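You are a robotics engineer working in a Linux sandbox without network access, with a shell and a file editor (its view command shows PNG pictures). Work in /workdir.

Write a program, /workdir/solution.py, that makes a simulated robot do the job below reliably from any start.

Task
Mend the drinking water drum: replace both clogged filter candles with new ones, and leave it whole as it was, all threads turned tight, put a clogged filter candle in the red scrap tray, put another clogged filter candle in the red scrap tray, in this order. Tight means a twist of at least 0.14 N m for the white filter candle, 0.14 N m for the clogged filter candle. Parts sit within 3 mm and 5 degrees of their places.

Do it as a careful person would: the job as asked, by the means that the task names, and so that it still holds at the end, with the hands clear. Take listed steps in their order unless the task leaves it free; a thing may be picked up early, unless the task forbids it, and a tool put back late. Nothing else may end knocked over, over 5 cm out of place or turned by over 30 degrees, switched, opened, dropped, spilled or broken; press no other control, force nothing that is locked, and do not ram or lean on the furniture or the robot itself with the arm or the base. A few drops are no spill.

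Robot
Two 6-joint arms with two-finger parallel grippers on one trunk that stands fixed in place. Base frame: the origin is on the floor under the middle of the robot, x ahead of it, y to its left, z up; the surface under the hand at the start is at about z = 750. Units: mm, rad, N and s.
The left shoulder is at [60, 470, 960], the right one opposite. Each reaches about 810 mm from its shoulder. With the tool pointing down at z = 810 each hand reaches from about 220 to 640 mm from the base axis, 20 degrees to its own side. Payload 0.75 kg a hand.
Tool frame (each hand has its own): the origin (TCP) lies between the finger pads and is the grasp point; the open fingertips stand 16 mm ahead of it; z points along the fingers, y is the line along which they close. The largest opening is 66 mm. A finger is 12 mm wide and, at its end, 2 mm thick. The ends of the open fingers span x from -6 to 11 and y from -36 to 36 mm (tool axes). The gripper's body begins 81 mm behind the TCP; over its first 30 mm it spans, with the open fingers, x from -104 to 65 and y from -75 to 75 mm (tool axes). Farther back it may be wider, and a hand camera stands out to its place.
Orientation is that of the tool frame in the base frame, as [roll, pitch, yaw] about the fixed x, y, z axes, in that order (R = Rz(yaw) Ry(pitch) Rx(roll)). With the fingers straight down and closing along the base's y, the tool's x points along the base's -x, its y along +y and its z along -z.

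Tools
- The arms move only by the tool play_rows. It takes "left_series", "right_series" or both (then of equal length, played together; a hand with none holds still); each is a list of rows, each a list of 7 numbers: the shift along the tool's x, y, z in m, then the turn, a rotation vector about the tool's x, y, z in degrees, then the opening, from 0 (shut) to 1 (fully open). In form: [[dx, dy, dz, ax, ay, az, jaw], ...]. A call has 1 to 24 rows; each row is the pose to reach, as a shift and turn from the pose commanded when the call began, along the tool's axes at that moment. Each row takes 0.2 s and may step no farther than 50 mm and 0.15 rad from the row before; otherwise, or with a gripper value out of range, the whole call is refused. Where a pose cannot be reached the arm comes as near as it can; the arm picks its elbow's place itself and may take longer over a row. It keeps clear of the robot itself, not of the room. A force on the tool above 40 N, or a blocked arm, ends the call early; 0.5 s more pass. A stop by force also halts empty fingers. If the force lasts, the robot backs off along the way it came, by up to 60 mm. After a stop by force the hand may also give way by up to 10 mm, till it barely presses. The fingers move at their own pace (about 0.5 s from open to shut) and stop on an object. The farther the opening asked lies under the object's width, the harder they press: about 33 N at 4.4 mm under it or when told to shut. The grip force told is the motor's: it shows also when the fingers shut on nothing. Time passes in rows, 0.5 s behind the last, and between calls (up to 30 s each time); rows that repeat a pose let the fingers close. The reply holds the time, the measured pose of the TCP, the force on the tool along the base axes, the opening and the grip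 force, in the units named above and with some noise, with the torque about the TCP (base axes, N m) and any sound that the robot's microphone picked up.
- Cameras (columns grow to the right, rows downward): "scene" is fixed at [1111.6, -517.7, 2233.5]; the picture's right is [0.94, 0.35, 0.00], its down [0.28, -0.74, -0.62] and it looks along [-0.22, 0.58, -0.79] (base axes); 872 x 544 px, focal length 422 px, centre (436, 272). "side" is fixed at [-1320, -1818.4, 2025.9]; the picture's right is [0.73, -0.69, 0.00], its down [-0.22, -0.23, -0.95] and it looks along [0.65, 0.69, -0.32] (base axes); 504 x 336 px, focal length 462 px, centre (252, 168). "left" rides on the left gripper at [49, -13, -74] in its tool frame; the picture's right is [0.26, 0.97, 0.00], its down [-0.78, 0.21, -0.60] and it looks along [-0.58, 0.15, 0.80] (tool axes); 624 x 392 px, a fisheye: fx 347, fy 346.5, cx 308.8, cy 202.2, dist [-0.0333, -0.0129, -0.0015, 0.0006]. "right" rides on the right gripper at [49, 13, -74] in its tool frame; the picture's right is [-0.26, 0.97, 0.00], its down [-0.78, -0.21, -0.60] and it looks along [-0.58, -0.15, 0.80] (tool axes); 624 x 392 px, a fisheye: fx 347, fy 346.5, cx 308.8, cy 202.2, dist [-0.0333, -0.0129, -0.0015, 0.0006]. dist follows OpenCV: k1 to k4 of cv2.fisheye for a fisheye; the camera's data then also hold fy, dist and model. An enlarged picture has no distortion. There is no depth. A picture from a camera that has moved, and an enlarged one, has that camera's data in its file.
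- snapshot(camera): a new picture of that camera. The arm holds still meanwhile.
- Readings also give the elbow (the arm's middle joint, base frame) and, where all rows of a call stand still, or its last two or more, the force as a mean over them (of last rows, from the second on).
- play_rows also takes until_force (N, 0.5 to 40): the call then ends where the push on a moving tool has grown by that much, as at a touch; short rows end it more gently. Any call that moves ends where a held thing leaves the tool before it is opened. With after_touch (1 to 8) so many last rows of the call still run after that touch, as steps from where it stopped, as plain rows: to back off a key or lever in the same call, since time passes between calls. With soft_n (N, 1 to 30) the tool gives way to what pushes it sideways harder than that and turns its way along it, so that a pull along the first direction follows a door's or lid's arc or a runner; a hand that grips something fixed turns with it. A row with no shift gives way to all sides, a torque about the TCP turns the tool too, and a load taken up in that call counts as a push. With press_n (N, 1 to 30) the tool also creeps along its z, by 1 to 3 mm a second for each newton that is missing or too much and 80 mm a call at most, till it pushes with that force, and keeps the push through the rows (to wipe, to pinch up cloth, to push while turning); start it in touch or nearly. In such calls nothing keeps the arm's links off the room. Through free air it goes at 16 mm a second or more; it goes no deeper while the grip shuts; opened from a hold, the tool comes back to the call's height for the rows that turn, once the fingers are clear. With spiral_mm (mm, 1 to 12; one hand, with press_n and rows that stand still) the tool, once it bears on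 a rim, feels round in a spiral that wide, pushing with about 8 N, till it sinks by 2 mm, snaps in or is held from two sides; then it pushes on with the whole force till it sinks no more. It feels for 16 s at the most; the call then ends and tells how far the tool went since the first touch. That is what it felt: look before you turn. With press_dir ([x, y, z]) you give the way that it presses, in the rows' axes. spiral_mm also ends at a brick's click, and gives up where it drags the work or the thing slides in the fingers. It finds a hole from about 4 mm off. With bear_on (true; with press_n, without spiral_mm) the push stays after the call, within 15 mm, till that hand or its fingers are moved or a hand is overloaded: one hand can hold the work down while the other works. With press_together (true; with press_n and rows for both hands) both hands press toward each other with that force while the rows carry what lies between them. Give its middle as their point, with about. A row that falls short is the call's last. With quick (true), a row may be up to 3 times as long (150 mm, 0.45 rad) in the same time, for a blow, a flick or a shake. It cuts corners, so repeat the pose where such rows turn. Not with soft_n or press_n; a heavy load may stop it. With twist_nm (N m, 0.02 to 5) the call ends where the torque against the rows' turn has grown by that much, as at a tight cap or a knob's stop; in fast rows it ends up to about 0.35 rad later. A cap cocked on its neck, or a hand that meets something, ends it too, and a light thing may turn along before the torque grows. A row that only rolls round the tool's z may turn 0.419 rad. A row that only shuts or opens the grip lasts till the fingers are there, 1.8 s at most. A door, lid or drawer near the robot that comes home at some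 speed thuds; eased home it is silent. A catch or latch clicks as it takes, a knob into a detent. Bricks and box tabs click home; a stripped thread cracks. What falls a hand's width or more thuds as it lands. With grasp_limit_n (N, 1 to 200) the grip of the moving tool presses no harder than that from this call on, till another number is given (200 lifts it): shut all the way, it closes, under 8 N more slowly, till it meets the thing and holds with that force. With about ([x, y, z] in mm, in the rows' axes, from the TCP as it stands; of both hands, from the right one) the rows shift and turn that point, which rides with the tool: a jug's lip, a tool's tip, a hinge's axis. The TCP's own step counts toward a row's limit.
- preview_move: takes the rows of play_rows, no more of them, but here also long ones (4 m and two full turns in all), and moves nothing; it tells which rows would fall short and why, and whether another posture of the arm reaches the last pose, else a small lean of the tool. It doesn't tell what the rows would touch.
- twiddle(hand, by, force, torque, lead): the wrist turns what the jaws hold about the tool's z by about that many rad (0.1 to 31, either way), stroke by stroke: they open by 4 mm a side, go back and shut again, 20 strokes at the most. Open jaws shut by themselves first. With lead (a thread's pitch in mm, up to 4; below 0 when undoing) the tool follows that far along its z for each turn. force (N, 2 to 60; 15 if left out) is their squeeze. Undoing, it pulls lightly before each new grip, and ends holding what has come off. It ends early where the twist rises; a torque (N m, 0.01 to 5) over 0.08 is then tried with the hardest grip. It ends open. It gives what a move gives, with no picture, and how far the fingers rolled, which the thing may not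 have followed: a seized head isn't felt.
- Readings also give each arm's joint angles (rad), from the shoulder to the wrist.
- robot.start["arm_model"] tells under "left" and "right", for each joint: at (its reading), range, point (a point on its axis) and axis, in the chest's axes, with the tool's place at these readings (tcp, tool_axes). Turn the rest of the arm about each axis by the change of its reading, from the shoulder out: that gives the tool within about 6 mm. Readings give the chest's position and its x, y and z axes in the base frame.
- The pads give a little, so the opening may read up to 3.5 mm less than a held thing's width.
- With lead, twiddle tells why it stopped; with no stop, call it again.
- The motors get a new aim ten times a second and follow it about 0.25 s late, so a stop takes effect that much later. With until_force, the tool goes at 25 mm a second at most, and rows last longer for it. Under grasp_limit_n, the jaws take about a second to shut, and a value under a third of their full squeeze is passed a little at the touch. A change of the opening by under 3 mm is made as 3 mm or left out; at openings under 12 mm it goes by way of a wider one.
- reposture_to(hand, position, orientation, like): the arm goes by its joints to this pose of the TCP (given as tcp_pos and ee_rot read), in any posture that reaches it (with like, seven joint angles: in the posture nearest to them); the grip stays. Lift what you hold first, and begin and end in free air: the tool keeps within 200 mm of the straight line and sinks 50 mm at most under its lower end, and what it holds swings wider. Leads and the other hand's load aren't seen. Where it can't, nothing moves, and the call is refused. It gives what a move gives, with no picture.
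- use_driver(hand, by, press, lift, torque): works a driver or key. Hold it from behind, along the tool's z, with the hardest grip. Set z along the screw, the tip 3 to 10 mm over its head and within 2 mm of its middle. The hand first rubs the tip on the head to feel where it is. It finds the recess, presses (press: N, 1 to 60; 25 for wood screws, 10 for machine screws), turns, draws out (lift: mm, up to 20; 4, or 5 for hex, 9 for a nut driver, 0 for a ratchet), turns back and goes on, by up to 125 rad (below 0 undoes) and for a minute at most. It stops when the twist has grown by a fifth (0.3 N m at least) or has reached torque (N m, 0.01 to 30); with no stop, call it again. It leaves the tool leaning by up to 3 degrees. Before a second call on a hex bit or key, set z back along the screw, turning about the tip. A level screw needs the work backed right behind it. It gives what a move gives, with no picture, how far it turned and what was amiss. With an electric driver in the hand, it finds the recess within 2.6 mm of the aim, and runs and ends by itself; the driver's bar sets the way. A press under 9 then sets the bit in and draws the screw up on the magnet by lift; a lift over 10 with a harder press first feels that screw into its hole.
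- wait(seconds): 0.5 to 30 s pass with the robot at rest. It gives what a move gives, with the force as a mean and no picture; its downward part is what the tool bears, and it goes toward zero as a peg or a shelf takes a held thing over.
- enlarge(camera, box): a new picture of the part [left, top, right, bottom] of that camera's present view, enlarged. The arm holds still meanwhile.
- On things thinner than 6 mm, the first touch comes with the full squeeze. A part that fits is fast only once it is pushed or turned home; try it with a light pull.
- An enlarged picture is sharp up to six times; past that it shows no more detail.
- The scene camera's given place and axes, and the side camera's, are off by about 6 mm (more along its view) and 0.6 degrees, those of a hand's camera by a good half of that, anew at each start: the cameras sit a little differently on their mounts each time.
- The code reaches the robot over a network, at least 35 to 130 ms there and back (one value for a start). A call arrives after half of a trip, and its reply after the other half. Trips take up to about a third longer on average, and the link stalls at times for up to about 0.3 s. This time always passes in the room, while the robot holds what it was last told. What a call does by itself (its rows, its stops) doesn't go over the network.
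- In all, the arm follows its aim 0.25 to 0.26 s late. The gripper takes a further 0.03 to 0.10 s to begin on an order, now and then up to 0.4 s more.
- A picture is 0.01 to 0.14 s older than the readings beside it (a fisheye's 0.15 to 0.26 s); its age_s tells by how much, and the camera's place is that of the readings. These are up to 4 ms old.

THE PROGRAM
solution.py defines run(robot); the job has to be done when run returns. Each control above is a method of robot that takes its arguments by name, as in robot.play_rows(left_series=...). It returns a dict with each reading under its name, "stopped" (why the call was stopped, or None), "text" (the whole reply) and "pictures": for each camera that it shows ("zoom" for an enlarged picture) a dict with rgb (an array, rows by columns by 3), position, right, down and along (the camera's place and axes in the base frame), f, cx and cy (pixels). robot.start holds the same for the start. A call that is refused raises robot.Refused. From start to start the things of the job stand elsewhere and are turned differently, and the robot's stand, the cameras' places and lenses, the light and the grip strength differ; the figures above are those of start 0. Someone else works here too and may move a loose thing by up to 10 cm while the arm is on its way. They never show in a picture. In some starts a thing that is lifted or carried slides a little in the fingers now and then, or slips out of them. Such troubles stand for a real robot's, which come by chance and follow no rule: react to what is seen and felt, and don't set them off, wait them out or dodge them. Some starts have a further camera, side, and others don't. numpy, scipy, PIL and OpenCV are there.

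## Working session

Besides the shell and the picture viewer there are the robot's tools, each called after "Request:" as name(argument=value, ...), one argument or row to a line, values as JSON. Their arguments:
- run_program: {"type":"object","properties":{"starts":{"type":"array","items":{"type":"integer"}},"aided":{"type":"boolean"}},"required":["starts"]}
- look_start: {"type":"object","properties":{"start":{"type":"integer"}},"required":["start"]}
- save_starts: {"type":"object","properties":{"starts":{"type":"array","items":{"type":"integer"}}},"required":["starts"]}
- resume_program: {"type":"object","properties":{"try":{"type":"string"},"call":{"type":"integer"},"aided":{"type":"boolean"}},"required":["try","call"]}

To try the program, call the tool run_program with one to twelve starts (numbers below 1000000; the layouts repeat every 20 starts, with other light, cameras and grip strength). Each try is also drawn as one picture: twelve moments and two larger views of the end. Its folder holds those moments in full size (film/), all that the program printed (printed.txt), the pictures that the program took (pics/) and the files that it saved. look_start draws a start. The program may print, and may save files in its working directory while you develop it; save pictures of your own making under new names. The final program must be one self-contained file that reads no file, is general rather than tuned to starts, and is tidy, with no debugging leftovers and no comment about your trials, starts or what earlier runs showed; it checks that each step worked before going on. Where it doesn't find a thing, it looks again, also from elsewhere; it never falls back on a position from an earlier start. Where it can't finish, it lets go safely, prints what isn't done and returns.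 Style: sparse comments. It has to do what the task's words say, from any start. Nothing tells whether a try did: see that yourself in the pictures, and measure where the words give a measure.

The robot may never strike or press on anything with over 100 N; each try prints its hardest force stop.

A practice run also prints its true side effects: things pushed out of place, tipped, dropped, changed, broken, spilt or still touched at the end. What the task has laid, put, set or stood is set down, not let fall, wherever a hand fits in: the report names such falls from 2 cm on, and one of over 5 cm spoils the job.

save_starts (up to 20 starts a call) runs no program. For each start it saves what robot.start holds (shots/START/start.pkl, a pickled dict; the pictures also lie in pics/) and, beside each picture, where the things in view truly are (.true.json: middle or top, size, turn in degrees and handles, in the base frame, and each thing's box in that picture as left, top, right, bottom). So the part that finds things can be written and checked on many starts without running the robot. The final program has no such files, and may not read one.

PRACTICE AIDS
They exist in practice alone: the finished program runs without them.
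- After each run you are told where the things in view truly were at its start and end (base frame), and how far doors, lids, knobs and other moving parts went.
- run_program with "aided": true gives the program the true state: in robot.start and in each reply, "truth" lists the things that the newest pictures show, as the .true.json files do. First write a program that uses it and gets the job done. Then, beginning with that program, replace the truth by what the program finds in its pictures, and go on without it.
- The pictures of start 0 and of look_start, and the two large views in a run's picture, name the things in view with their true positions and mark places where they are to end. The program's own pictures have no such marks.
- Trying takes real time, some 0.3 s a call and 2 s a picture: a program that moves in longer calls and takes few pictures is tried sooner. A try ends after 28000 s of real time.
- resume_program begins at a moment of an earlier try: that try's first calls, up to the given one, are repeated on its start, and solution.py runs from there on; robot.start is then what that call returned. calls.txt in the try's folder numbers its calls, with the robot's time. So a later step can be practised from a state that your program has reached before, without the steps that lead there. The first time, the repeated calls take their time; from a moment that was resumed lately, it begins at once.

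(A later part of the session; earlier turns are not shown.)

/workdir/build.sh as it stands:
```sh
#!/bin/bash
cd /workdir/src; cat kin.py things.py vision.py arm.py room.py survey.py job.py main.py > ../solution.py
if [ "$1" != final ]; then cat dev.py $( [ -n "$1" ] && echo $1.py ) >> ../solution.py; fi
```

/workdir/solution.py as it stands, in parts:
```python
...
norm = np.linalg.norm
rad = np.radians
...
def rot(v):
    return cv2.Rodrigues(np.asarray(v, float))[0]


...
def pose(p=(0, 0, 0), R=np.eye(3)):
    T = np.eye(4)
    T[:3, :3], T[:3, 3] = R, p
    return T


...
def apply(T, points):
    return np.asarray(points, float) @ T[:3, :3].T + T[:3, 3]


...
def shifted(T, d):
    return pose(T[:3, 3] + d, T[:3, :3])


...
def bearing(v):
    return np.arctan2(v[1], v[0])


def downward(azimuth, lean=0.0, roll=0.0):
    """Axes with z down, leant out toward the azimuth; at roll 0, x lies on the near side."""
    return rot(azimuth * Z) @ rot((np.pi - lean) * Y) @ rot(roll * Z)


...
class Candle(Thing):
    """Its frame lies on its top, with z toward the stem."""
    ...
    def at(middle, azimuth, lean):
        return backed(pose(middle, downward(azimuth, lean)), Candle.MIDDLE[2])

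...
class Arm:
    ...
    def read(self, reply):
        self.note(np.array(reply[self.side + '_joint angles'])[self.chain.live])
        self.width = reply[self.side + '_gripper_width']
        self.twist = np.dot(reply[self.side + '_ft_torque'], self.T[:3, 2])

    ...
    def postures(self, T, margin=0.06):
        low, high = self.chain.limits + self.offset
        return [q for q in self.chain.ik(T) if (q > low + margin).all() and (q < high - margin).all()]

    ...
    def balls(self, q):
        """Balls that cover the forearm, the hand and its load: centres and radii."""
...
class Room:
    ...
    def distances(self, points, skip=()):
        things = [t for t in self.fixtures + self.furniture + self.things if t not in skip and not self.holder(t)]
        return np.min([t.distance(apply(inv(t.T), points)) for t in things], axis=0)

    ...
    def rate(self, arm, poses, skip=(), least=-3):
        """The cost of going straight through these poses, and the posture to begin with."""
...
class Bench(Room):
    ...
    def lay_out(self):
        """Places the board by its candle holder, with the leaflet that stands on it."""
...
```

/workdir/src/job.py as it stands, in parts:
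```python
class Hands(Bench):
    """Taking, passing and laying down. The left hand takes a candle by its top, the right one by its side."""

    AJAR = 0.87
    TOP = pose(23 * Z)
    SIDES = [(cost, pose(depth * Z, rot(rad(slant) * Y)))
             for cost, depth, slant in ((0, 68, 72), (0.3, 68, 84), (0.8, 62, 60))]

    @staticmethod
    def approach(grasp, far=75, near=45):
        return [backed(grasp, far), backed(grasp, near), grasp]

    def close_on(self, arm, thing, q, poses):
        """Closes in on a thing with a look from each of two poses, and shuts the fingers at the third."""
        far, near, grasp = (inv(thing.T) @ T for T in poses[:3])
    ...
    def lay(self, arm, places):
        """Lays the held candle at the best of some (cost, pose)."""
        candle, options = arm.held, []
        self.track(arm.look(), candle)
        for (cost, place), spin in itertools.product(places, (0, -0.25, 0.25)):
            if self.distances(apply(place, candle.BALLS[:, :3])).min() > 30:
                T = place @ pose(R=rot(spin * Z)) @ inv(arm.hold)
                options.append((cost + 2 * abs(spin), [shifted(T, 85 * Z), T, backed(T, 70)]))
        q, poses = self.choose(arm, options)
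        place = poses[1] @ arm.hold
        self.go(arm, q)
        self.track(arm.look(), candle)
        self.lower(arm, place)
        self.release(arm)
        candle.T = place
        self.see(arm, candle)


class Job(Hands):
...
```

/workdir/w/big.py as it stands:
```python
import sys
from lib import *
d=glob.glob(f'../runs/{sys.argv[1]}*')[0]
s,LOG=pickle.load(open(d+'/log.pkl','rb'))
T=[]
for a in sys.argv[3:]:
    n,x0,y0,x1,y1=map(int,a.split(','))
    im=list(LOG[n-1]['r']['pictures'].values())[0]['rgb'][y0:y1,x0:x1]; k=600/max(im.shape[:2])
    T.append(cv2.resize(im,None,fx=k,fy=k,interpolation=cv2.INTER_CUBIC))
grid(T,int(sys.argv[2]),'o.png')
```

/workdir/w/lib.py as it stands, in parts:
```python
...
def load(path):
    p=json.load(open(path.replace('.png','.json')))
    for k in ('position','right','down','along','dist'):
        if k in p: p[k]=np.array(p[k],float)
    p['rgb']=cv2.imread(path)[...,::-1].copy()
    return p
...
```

```bash
cd /workdir && python3 - <<'EOF'
p='src/job.py'; s=open(p).read()
s=s.replace("if self.distances(apply(place, candle.BALLS[:, :3])).min() > 30:","if np.min(self.distances(apply(place, candle.BALLS[:, :3])) - candle.BALLS[:, 3]) > 8:")
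open(p,'w').write(s)
EOF
./build.sh; cat > w/t22.py <<'EOF'
import os,pickle,sys; os.environ['DEVLOG']='/dev/null'
exec(open('/workdir/solution.py').read())
for n,D in ((1,(430,150)),(0,(430,250)),(7,(430,350)),(10,(530,150)),(19,(530,350))):
    class R: start=pickle.load(open(f'/workdir/shots/{n}/start.pkl','rb'))
    j=Job(R); D=np.r_[D,759.]; j.lid.T=pose(D+150*Z); j.tray.T=pose(D+[43,-485,0])
    for c,y in zip(j.new,(-535,-445)): c.T=pose(D+[-95,y,131],downward(0))
    j.lay_out()
    for a in j.arms: a.raw=j.PARKED
    for k,c in enumerate(j.new):
        for cost,grip in j.SIDES:
            o=[]
            for spin in range(0,360,15):
                g=c.T@pose(R=rot(rad(spin)*Z))@grip; e,q=j.rate(j.right,j.approach(g)+[shifted(g,60*Z)],[c])
                if q is not None: o.append(f'{np.degrees(bearing(g[:3,2])):.0f}:{e:.1f}')
            print(n,k,cost,' '.join(o))
        j.things.remove(c)
EOF
python3 w/t22.py; cd w; python3 big.py 011_start2 2 14,0,0,2000,2000 43,0,0,2000,2000
```

```text
1 0 0 
1 0 0.3 
1 0 0.8 180:2.0 135:2.0 120:1.1 105:1.3 90:1.3 75:1.0 60:1.4 -165:4.0
1 1 0 
1 1 0.3 
1 1 0.8 180:1.8 165:1.0 150:0.7 135:2.6 90:2.5 75:2.3 60:1.5 -60:1.2 -75:0.9 -90:1.2 -105:1.6
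0 0 0 
0 0 0.3 
0 0 0.8 180:2.2 135:2.1 120:1.2 105:1.4 90:1.4 75:1.1 60:1.6
0 1 0 
0 1 0.3 
0 1 0.8 165:1.1 150:0.8 135:2.6 90:2.6 75:2.4 60:1.7 -60:1.2 -75:1.3
7 0 0 
7 0 0.3 
7 0 0.8 135:2.1 120:1.2 105:1.4 90:1.5 75:1.3 60:1.8
7 1 0 
7 1 0.3 
7 1 0.8 150:0.8 135:2.6 90:2.7 75:2.6 60:2.6
10 0 0 
10 0 0.3 
10 0 0.8 135:2.4 120:1.1 105:1.3 90:1.3 75:1.1 60:0.8 45:0.7 30:0.8 0:1.8 -15:3.4
10 1 0 
10 1 0.3 
10 1 0.8 135:2.6 90:2.5 75:2.3 60:1.1 45:0.8 30:1.8 15:1.1 0:1.1 -15:0.6 -30:0.5 -45:0.5 -60:0.7 -75:1.0 -90:1.5
19 0 0 
19 0 0.3 
19 0 0.8 135:2.2 120:1.2 105:1.4 90:1.4 75:1.2 60:1.1 45:1.6 30:1.6 15:0.8 0:1.4 -15:3.2
19 1 0 
19 1 0.3 
19 1 0.8 135:3.5 90:2.6 75:2.5 60:1.7 30:1.2 15:0.7 0:0.9 -15:0.5 -30:0.4 -45:1.3
```

View /workdir/w/o.png

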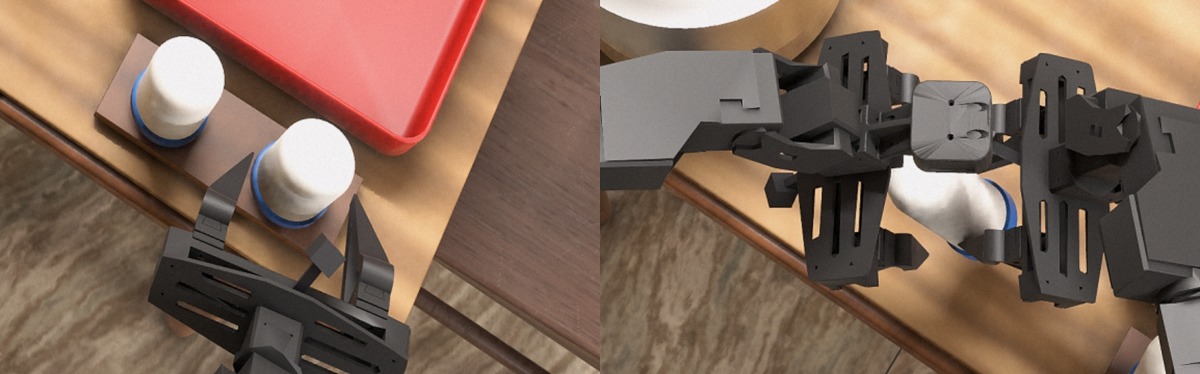

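```bash
cd /workdir && sed -i 's/(0.8, 62, 60))/(0.8, 68, 60))/' src/job.py && ./build.sh && cd w && cat > t23.py <<'EOF'
import os,pickle,sys; os.environ['DEVLOG']='/dev/null'
exec(open('/workdir/solution.py').read())
class R: start=pickle.load(open(f'/workdir/shots/0/start.pkl','rb'))
j=Job(R); C=Candle.at((380,-30,870),rad(-60),rad(30))
for cost,g in j.SIDES:
    a,ra=j.left.balls(j.left.postures(C@j.TOP)[0]); b,rb=j.right.balls(j.right.postures(C@g)[0]); d=norm(a[:,None]-b,axis=2)-ra[:,None]-rb
    print(cost,d.min().round(1),np.unravel_index(d.argmin(),d.shape))
EOF
python3 t23.py; (python3 fake.py 10 & python3 fake.py 19; wait; python3 fake.py 1 & python3 fake.py 7; wait; python3 fake.py 15 & python3 fake.py 0; wait); grep -c "FAKE close" fake_*.txt; grep -h "plan\|==\|FAKE\|!!" fake_10.txt | tail -42
```

```text
0 17.1 (np.int64(0), np.int64(2))
0.3 20.1 (np.int64(0), np.int64(1))
0.8 12.4 (np.int64(0), np.int64(2))
Trouble: the right hand has no room or reach.
Trouble: the right hand has no room or reach.
Trouble: the right hand has no room or reach.
Trouble: the right hand has no room or reach.
Trouble: the right hand has no room or reach.
Trouble: the right hand has no room or reach.
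Trouble: the right hand has no room or reach.
Trouble: the right hand has no room or reach.
Trouble: the right hand has no room or reach.
eback (most recent call last):
  File "<string>", line 1565, in run
  File "<string>", line 1487, in run
  File "<string>", line 1463, in let_go
  File "<string>", line 1560, in _attempt
  File "<string>", line 1451, in attempt
  File "<string>", line 1558, in logged
RuntimeError: too many troubles

19 t 365 calls 286 {'new0': [0, 0]} {'lid': [180.0, -175.0, 60.0], 'clogged0': [-118.0, 160.0, 20.0], 'clogged1': [-83.0, 165.0, 255.0]}
Done.
10 t 582 calls 470 {'new0': [0, 0], 'new1': [1, 0]} {'lid': [0.0, -0.0, 210.0], 'clogged0': [-4.0, 46.0, 24.0], 'clogged1': [-4.0, -46.0, 24.0]}
Done.
7 t 553 calls 440 {'new0': [0, 0], 'new1': [1, 0]} {'lid': [0.0, -0.0, 210.0], 'clogged0': [-4.0, 46.0, 24.0], 'clogged1': [-4.0, -46.0, 24.0]}
Done.
1 t 557 calls 447 {'new0': [0, 0], 'new1': [1, 0]} {'lid': [0.0, -0.0, 210.0], 'clogged0': [4.0, -46.0, 24.0], 'clogged1': [4.0, 46.0, 24.0]}
Done.
0 t 552 calls 440 {'new0': [0, 0], 'new1': [1, 0]} {'lid': [0.0, 0.0, 210.0], 'clogged0': [-4.0, -46.0, 24.0], 'clogged1': [4.0, 46.0, 24.0]}
Done.
15 t 551 calls 443 {'new0': [0, 0], 'new1': [1, 0]} {'lid': [0.0, 0.0, 210.0], 'clogged0': [-4.0, -46.0, 24.0], 'clogged1': [4.0, 46.0, 24.0]}
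fake_0.txt:0
fake_1.txt:0
fake_10.txt:0
fake_15.txt:0
fake_19.txt:0
fake_7.txt:0
== take_out [0] try 0 t59.4
     plan [ 0.67  0.71  0.83  0.    1.39 -0.  ] [501. 123. 890.] [ 0.16 -0.13 -0.98]
     plan [0.67 0.65 0.88 0.   1.5  1.8 ] [501. 123. 890.] [ 0. -0. -1.]
     plan [0.67 0.53 0.91 0.   1.5  1.83] [501. 123. 882.] [-0.  0. -1.]
== lay_aside ['clogged0'] try 0 t141.7
     plan [0.49 0.79 0.99 0.74 1.44 1.4 ] [452. -54. 862.] [-0.33  0.58 -0.74]
     plan [ 0.68  0.48  1.59 -0.    0.77  0.  ] [ 445. -159.  850.] [ 0.24  0.19 -0.95]
== put_in [0] try 0 t167.8
     plan [-0.29  0.16  2.7   2.06  0.89  0.29] [ 435. -385.  882.] [ 0.7   0.51 -0.5 ]
     plan [ 0.89  0.52  1.23  0.1   0.88 -0.2 ] [441. -34. 901.] [ 0.25 -0.43 -0.87]
     plan [ 0.67  0.53  0.89 -0.    1.52  2.2 ] [501. 123. 890.] [ 0.  0. -1.]
== screw_home [0] try 0 t215.9
     plan [0.67 0.66 0.86 0.   1.52 1.8 ] [501. 123. 896.] [ 0. -0. -1.]
== take_out [1] try 0 t285.7
     plan [ 0.51  0.54  1.1  -0.    1.5   0.  ] [530. 200. 890.] [ 0. -0. -1.]
     plan [ 0.52  0.56  1.04  0.    1.43 -1.  ] [530. 200. 890.] [ 0. -0. -1.]
     plan [ 0.52  0.44  1.05 -0.    1.44 -0.97] [530. 200. 882.] [-0.  0. -1.]
== lay_aside ['clogged1'] try 0 t366.3
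     plan [0.49 0.79 0.99 0.74 1.44 1.4 ] [452. -54. 862.] [-0.33  0.58 -0.74]
     plan [ 0.56  0.82  0.96 -0.    1.05  0.  ] [ 564. -157.  850.] [ 0.26  0.16 -0.95]
== put_in [1] try 0 t393.6
     plan [ 1.05  0.4   2.18 -1.3   1.12 -0.63] [ 435. -295.  882.] [ 0.76 -0.41 -0.5 ]
     plan [ 0.89  0.52  1.23  0.1   0.88 -0.2 ] [441. -34. 901.] [ 0.25 -0.43 -0.87]
     plan [ 0.52  0.43  1.03  0.    1.46 -1.  ] [530. 200. 890.] [-0. -0. -1.]
== screw_home [1] try 0 t439.2
     plan [ 0.52  0.56  1.02  0.    1.46 -1.  ] [530. 200. 896.] [ 0. -0. -1.]
== close_drum [] try 0 t509.5
     plan [ 0.59  0.24  1.26  0.    1.38 -0.26] [ 456.  201. 1064.] [ 0.21 -0.14 -0.97]
     plan [ 0.21  0.68  1.3   0.    0.6  -0.  ] [525. 151. 954.] [ 0.52 -0.11 -0.85]
== scrap ['clogged1'] try 0 t531.7
     plan [ 0.56  0.74  1.17 -0.    0.92  0.  ] [ 582. -146.  839.] [ 0.26  0.16 -0.95]
     plan [ 0.34  0.37  1.11 -0.    1.65  0.32] [ 497. -317. 1044.] [ 0. -0. -1.]
     plan [ 0.26  0.32  1.2  -0.13  1.31 -2.62] [ 560. -363. 1055.] [ 0.33 -0.04 -0.94]
     plan [ 0.22  0.51  1.52 -0.17  0.84  0.51] [ 556. -378.  855.] [ 0.3  -0.06 -0.95]
     plan [ 0.26  0.33  1.18 -0.    1.63 -0.26] [ 498. -355. 1044.] [ 0. -0. -1.]
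== scrap ['clogged0'] try 0 t557.0
     plan [ 0.68  0.44  1.72 -0.    0.67  0.  ] [ 461. -145.  839.] [ 0.24  0.19 -0.95]
     plan [ 0.34  0.37  1.11 -0.    1.65  0.32] [ 497. -317. 1044.] [ 0. -0. -1.]
     plan [ 0.26  0.32  1.2  -0.13  1.31 -2.62] [ 560. -363. 1055.] [ 0.33 -0.04 -0.94]
     plan [ 0.36  0.57  1.41 -0.06  0.86  0.19] [ 556. -292.  855.] [ 0.3   0.06 -0.95]
     plan [ 0.26  0.33  1.18 -0.    1.63 -0.26] [ 498. -355. 1044.] [ 0. -0. -1.]
== clear [] try 0 t580.5
```

```bash
cd /workdir && wc -l src/*.py && cat build.sh && cat src/job.py
```

```text
  214 src/arm.py
   80 src/dev.py
  439 src/job.py
  126 src/kin.py
  104 src/m7.py
   21 src/m8.py
   20 src/main.py
  120 src/room.py
  163 src/survey.py
  230 src/things.py
  178 src/vision.py
 1695 total
#!/bin/bash
cd /workdir/src; cat kin.py things.py vision.py arm.py room.py survey.py job.py main.py > ../solution.py
if [ "$1" != final ]; then cat dev.py $( [ -n "$1" ] && echo $1.py ) >> ../solution.py; fi


class Hands(Bench):
    """Taking, passing and laying down. The left hand takes a candle by its top, the right one by its side."""

    AJAR = 0.87
    TOP = pose(23 * Z)
    SIDES = [(cost, pose(depth * Z, rot(rad(slant) * Y)))
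             for cost, depth, slant in ((0, 68, 72), (0.3, 68, 84), (0.8, 68, 60))]

    @staticmethod
    def approach(grasp, far=75, near=45):
        return [backed(grasp, far), backed(grasp, near), grasp]

    def close_on(self, arm, thing, q, poses):
        """Closes in on a thing with a look from each of two poses, and shuts the fingers at the third."""
        far, near, grasp = (inv(thing.T) @ T for T in poses[:3])
        if arm.jaw < 1:
            arm.grip(1.0)
        self.go(arm, q)
        self.see(arm, thing)
        if norm(gap(arm.T, thing.T @ far)[:3]) > 12:
            arm.move(thing.T @ far)
        for _ in range(3):
            arm.move(thing.T @ near, within=3)
            self.see(arm, thing)
            if norm(gap(arm.T, thing.T @ near)[:3]) < 4.5:
                break
        arm.move(thing.T @ grasp, step=12, within=1.1)
        self.shut(arm, thing.GRIP)

    def shut(self, arm, width):
        arm.grip(0.0)
        if abs(arm.width - width) > 5:
            raise Trouble(f'the {arm.side} hand has no proper grip')

    def hold(self, arm, thing):
        if isinstance(thing, Candle):
            toward = thing.T[:3, :2].T @ (arm.T[:3, 0] + arm.T[:3, 2])
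            thing.T = thing.T @ pose(R=rot(bearing(toward) * Z))
        arm.held, arm.hold = thing, inv(arm.T) @ thing.T

    def release(self, arm):
        arm.press(0)
        self.placed()
        arm.held = None
        arm.grip(max(self.AJAR, arm.jaw))
        clear = [T for T in (backed(arm.T, d) for d in (70, 55, 42)) if arm.chain.stretch(T) > 3 and arm.line(T, 25)]
        if clear:
            arm.move(clear[0], step=15)

    def lower(self, arm, place, within=2.5):
        arm.move(shifted(place @ inv(arm.hold), 13 * Z), within=within)
        arm.move(shifted(place @ inv(arm.hold), -5 * Z), step=5, touch=True)

    def pick_up(self, arm, candle):
        options = []
        for spin, (cost, grip) in itertools.product(rad(np.arange(0, 360, 8)), self.SIDES):
            grasp = candle.T @ pose(R=rot(spin * Z)) @ grip
            options.append((cost + 3 * abs(grasp[2, 1]), self.approach(grasp) + [shifted(grasp, 60 * Z)]))
        self.park(self.other(arm))
        self.close_on(arm, candle, *self.choose(arm, options, [candle]))
        self.hold(arm, candle)
        arm.move(shifted(arm.T, 60 * Z), step=12)

    def hand_over(self, giver, taker):
        candle, best = giver.held, (np.inf, None, None)
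        grips = [(0, self.TOP)] if taker is self.left else self.SIDES
        self.track(giver.look(), candle)
        for z, x, y, lean, azimuth in itertools.product((110, 150, 200), (15, 55), (170, 210, 250, 290), (30, 45), (-60, -85)):
            T = Candle.at(apply(self.board, (x, y, z)), rad(azimuth), rad(lean))
            offered, cost = T @ inv(giver.hold), z / 80 + self.whim()
            if cost < best[0]:
                extra, q = self.rate(giver, [offered, backed(offered, 70)], [taker])
                cost += extra
            if cost < best[0]:
                cost += min(c + self.rate(taker, self.approach(T @ grip), [giver])[0] for c, grip in grips)
                best = min(best, (cost, q, offered), key=lambda b: b[0])
        if best[1] is None:
            raise OutOfReach('the hands cannot meet')
        self.park(taker)
        self.go(giver, best[1])
        giver.move(best[2], within=4)
        giver.press(0)
        self.placed()
        options = [(cost, self.approach(candle.T @ grip)) for cost, grip in grips]
        self.close_on(taker, candle, *self.choose(taker, options, [giver]))
        self.placed()
        self.hold(taker, candle)
        giver.held = None
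        self.release(giver)
        self.park(giver)

    def fetch(self, arm, candle):
        """Gets a loose candle into a hand, wherever it is."""
        if not self.holder(candle):
            if candle.lost:
                self.seek(candle)
            try:
                self.pick_up(self.right, candle)
            except OutOfReach:
                self.pick_up(self.left, candle)
                self.lay(self.left, self.lane())
                self.pick_up(self.right, candle)
        if arm.held is not candle:
            self.hand_over(self.other(arm), arm)

    def lane(self):
        """Places for a lying candle on the board between tray and drum, with their costs."""
        places = []
        for x, y in itertools.product(range(20, 181, 40), range(140, 341, 25)):
            p = apply(self.board, (x, y, 25))
            reach = norm(p - self.right.chain.shoulder)
            places += [(reach / 200 + abs(turn), Candle.at(p, self.right.azimuth(p) + turn, np.pi / 2))
                       for turn in (0, -0.35, -0.7, 0.35)]
        return places

    def lay(self, arm, places):
        """Lays the held candle at the best of some (cost, pose)."""
        candle, options = arm.held, []
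        self.track(arm.look(), candle)
        for (cost, place), spin in itertools.product(places, (0, -0.25, 0.25)):
            if np.min(self.distances(apply(place, candle.BALLS[:, :3])) - candle.BALLS[:, 3]) > 8:
                T = place @ pose(R=rot(spin * Z)) @ inv(arm.hold)
                options.append((cost + 2 * abs(spin), [shifted(T, 85 * Z), T, backed(T, 70)]))
        q, poses = self.choose(arm, options)
        place = poses[1] @ arm.hold
        self.go(arm, q)
        self.track(arm.look(), candle)
        self.lower(arm, place)
        self.release(arm)
        candle.T = place
        self.see(arm, candle)


class Job(Hands):
    ROLL, TIGHT = 2.95, 0.36

    def __init__(self, robot):
        super().__init__(robot)
        self.closed, self.pulled = None, np.zeros(3)

    def carry_lid(self, places):
        """Takes the lid by its knob, brings it over the best of some (cost, pose), and returns that pose."""
        arm, lid, options = self.left, self.lid, []

        def high(T, grip):
            return shifted(T, (BOARD + self.drum.HEIGHT + 25 - T[2, 3]) * Z) @ grip

        if arm.held:
            self.placed()
            grips = [(0, inv(arm.hold))]
        else:
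            lid.T = lid.resting()
            knob = apply(lid.T, 37 * Z)
            grips = [(abs(lean - 24) / 20 + abs(swing), inv(lid.T) @ backed(pose(knob, downward(arm.azimuth(knob) + swing, rad(lean))), 9))
                     for lean, swing in itertools.product((16, 24, 32, 40), (0, -0.25, 0.25))]
        for (cost, place), (extra, grip) in itertools.product(places, grips):
            taking = [] if arm.held else self.approach(lid.T @ grip, 75, 35)
            options.append((cost + extra, taking + [high(lid.T, grip), high(place, grip), place @ grip]))
        q, poses = self.choose(arm, options, [lid])
        place = poses[-1] @ (arm.hold if arm.held else inv(poses[2]) @ lid.T)
        if not arm.held:
            self.close_on(arm, lid, q, poses)
            self.hold(arm, lid)
        arm.move(high(lid.T, inv(arm.hold)), step=15)
        self.see(arm, lid)
        arm.move(high(place, inv(arm.hold)))
        self.see(arm, lid)
        return place

    def open_drum(self):
        arm, lid = self.left, self.lid
        if lid.lost:
            self.seek(lid)
        if arm.held or lid.p[2] > BOARD + 75:
            if not arm.held:
                self.drum.T = pose((*lid.middle[:2], BOARD), self.drum.T[:3, :3])
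            places = []
            for x, y in itertools.product(range(30, 391, 20), range(230, 671, 20)):
                place = pose(apply(self.board, (x, y, 0)), lid.resting()[:3, :3])
                column = np.vstack([apply(place, lid.BALLS[:, :3] + z * Z) for z in (0, 40, 150)])
                away = norm(place[:3, 3] - self.drum.p)
                if 248 < away < 300 and self.distances(column, [lid]).min() > 28:
                    places.append((away / 30 + 3 * (y < 450), place))
            place = self.carry_lid(places)
            self.lower(arm, place)
            self.release(arm)
            lid.T = place
            self.see(arm, lid)

    def find_sockets(self):
        """Sees how the drum is turned; socket 0 becomes the farther one."""
        drum = self.drum
        self.seek(drum, distance=260)
        if drum.T[:3, 0] @ (drum.p - self.left.chain.shoulder) > 0:
            drum.T = drum.T @ pose(R=rot(np.pi * Z))
        self.closed = pose(self.lid.LEVELS[1] * Z - BOARD * Z, drum.resting()[:3, :3].T @ self.lid.resting()[:3, :3])

    def way_in(self, k, grip, high, low, rolls=np.linspace(-2.6, 1, 10)):
        """Plans the way down to a socket from a height, leaning about the candle's tip where the arm is short."""
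        arm, drum, options = self.left, self.drum, []
        drum.T = drum.resting()
        tip = apply(drum.T @ drum.seat(k), Candle.LENGTH * Z)

        def tool(height, lean, roll):
            return backed(pose(tip + height * Z, downward(arm.azimuth(tip), lean, roll)), Candle.LENGTH) @ grip

        for roll in rolls:
            cost = 5 * arm.hidden(drum, tool(low, 0, roll))
            options += [(cost + 2 * lean, [tool(high, lean, roll), tool(low, 0, roll), tool(0, 0, roll)])
                        for lean in rad([0, 6, 12, 18, 24])]
        return self.choose(arm, options)

    def bring_near(self, k):
        """Slides the drum by a candle till it is no farther from its own place than work on a socket needs."""
        arm, drum = self.left, self.drum
        if drum.lost:
            self.seek(drum)
        above = shifted(drum.resting() @ drum.seat(k) @ self.TOP, 45 * Z - self.pulled)
        lack = 18 - arm.chain.stretch(above)
        shift = -1.05 * lack * (lack > 8) * heading(arm.azimuth(above[:3, 3])) - self.pulled
        if norm(shift) < 9:
            return
        if arm.held:
            self.hand_over(arm, self.right)
        options = []
        for (candle, seat), lean in itertools.product(drum.parts(), rad([0, 12, 24])):
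            p = apply(drum.T @ seat, self.TOP[:3, 3])
            grasp = pose(p, downward(arm.azimuth(p), lean))
            options.append((3 * lean + 20 * candle.new, self.approach(grasp) + [shifted(grasp, shift)]))
        self.close_on(arm, drum, *self.choose(arm, options))
        before = drum.middle
        arm.move(shifted(arm.T, shift), step=4, within=2.5)
        drum.T, self.pulled = shifted(drum.T, shift), self.pulled + shift
        self.release(arm)
        self.see(arm, drum, spread=loose(5, 0.5, 1.5, 6))
        self.pulled += (drum.middle - before - shift) * (1, 1, 0)

    def grip_socket(self, k):
        self.bring_near(k)
        self.close_on(self.left, self.drum, *self.way_in(k, self.TOP, 85, 42))

    def turn(self, candle, angle, force=0, **options):
        """Unscrews the gripped candle by an angle, stroke by stroke; tells whether no twist stopped it."""
        arm, way, goal = self.left, np.sign(angle), candle.undone + angle
        while way * (goal - candle.undone) > 0.08:
            if way * arm.raw[5] > self.ROLL - 0.1:
                arm.press(0)
                arm.grip(self.AJAR)
                arm.roll(-way * self.ROLL)
                self.shut(arm, candle.GRIP)
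            if force:
                arm.press(force)
            before = arm.raw[5]
            ran = arm.roll(np.clip(arm.command[5] + goal - candle.undone, -self.ROLL, self.ROLL), touch=True, **options)
            candle.undone += arm.raw[5] - before
            if not ran or abs(arm.raw[5] - arm.command[5]) > 0.06:
                return False
        return True

    def loosen(self, candle):
        """Breaks a thread's hold while leaning on it, so that the drum does not turn along."""
        for force in (14, 22, 28):
            before = self.drum.T
            self.turn(candle, 0.22, force, step=0.06)
            self.see(self.left, self.drum, spread=loose(5, 0.5, 1.5, 6))
            if abs(gap(before, self.drum.T)[5]) < 0.1:
                return self.turn(candle, 1.3, force, step=0.15)
            self.turn(candle, -0.22, step=0.06)
            self.drum.T = before
        raise Trouble('the drum turns along with the candle')

    def detach(self, k):
        candle = self.drum.candles[k]
        candle.T, candle.lost = self.drum.T @ self.drum.seat(k), False
        self.drum.candles[k] = None
        self.things.append(candle)

    def attach(self, k, candle):
        self.left.held, self.drum.candles[k] = None, candle
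        self.things.remove(candle)

    def gauge(self, k, candle):
        """Looks how far a candle's tip is beside and above its seat."""
        self.see(self.left, self.drum, candle)
        tip = apply(inv(self.drum.T @ self.drum.seat(k)) @ candle.T, candle.LENGTH * Z)
        return norm(tip[:2]), candle.LENGTH - tip[2]

    def take_out(self, k):
        arm, drum, candle = self.left, self.drum, self.clogged[k]
        if candle in drum.candles:
            self.grip_socket(k)
            if candle.undone < 1:
                self.loosen(candle)
            if not self.turn(candle, max(candle.THREAD + 4.4 - candle.undone, 2 * np.pi)):
                raise Trouble('the clogged candle does not turn')
            self.detach(k)
            self.hold(arm, candle)
            arm.move(shifted(arm.T, 15 * Z), step=6, within=3)
            if not self.track(arm.look(), drum) or norm(gap(drum.T, drum.resting()) * [0, 0, 1, 120, 120, 0]) > 5:
                arm.move(shifted(arm.T, -15 * Z), step=5, touch=True)
                self.attach(k, candle)
                raise Trouble('the clogged candle is not free of its thread')
            _, poses = self.way_in(k, inv(arm.hold), 155, 22, [-arm.q[5]])
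            arm.move(poses[0], step=15)

    def lay_aside(self, candle):
        self.fetch(self.right, candle)
        self.lay(self.right, self.lane())

    def put_in(self, k):
        arm, drum, candle = self.left, self.drum, self.new[k]
        if candle in drum.candles:
            return
        self.bring_near(k)
        self.fetch(arm, candle)
        self.see(arm, candle)
        q, poses = self.way_in(k, inv(arm.hold), 155, 19)
        above, hover = (inv(drum.T) @ T @ arm.hold for T in poses[:2])
        self.go(arm, q)
        self.see(arm, drum, candle)
        arm.move(drum.T @ above @ inv(arm.hold), within=8)
        for _ in range(4):
            arm.move(drum.T @ hover @ inv(arm.hold), step=15, within=2)
            for _ in range(3):
                if self.gauge(k, candle)[0] < 1.2:
                    break
                arm.move(drum.T @ hover @ inv(arm.hold), within=0.7)
            arm.move(shifted(drum.T @ hover @ inv(arm.hold), -17 * Z), step=4, touch=True)
            beside, rise = self.gauge(k, candle)
            if beside < 3.5 and rise < 9.7:
                self.attach(k, candle)
                candle.undone = candle.THREAD
                self.turn(candle, -1.8, 6, step=0.15, twist_nm=0.2)
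                arm.roll(arm.raw[5])
                return self.release(arm)
        arm.move(poses[0], step=15)
        raise Trouble('the new candle does not find its socket')

    def snug(self):
        """Turns on in small steps; tells whether the twist has come up to tight."""
        arm, readings = self.left, [0]
        arm.press(14)
        for _ in range(9):
            arm.roll(arm.command[5] - 0.01)
            readings.append(-arm.twist)
            if min(readings[-2:]) > self.TIGHT - 0.04 and readings[-1] > self.TIGHT:
                arm.roll(arm.raw[5])
                return True
        return False

    def screw_home(self, k):
        arm, candle = self.left, self.new[k]
        self.grip_socket(k)
        if candle.undone > 1.4:
            self.turn(candle, 1.2 - candle.undone, 6, twist_nm=0.2)
        if not any(not self.turn(candle, -2.5, 14, step=0.03, twist_nm=0.08) and self.snug() for _ in range(10)):
            raise Trouble('the new candle does not come tight')
        candle.undone = 0.0
        self.release(arm)
        self.detach(k)
        try:
            beside, rise = self.gauge(k, candle)
        finally:
            self.attach(k, candle)
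        if beside > 4 or rise > 3.5:
            raise Trouble('the new candle is tight but not home')

    def lid_lean(self):
        """Looks which way the lid leans: toward its low side."""
        self.see(self.left, self.lid, spread=self.HELD)
        return self.lid.T[:3, 2] * (1, 1, 0)

    def close_drum(self):
        arm, lid, drum = self.left, self.lid, self.drum
        self.open_drum()
        self.seek(drum, distance=260)
        place = self.carry_lid([(0, drum.resting() @ self.closed)])
        for _ in range(6):
            self.lower(arm, place, within=0.8)
            lean = self.lid_lean()
            if norm(lean) < rad(1.2):
                break
            place = shifted(place, 1.8 * unit(lean))
        self.release(arm)
        if norm(self.lid_lean()) > rad(1.3) or lid.p[2] > lid.LEVELS[1] + 3:
            raise Trouble('the lid does not sit in the drum')
        self.park(arm)

    def scrap(self, candle):
        tray = self.tray
        self.fetch(self.right, candle)
        self.seek(tray)
        frame = tray.resting()
        self.lay(self.right, [(abs(abs(y) - 46) / 12 + abs(turn), frame @ Candle.at((x, y, tray.FLOOR + 25), end + turn, np.pi / 2))
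                              for x, y, end, turn in itertools.product((-4, 4), (-54, -46, -38, 38, 46, 54), (0, np.pi), (0, -0.2, 0.2))])
        self.seek(tray)
        if not self.track(self.right.look(), candle):
            self.seek(candle)
        if (abs(apply(inv(tray.T), candle.middle)) > [*(tray.HALF - 20), 40]).any():
            raise Trouble('the clogged candle does not lie in the tray')

    def clear(self):
        for arm in self.arms:
            self.park(arm)

    def recover(self):
        """Frees the empty hands, and lifts what the others hold."""
        for arm in self.arms:
            with contextlib.suppress(Trouble):
                if arm.held:
                    arm.move(shifted(arm.T, 15 * Z), step=8)
                elif abs(arm.q - self.PARKED).max() > 0.15:
                    self.release(arm)

    def attempt(self, step, *arguments):
        for self.failures in range(5):
            try:
                step(*arguments)
                return True
            except Trouble as trouble:
                print(f'Trouble: {trouble}.')
                self.recover()
        return False

    def let_go(self):
        for arm in self.arms:
            if arm.held is self.lid:
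                self.attempt(self.open_drum)
            elif arm.held:
                self.attempt(self.lay_aside, arm.held)
        for arm in self.arms:
            with contextlib.suppress(Trouble):
                if arm.held:
                    centres, radii = arm.balls(arm.q)
                    arm.move(shifted(arm.T, (BOARD - np.min(centres[:, 2] - radii)) * Z), step=5, touch=True)
                    self.release(arm)
        self.attempt(self.clear)
```

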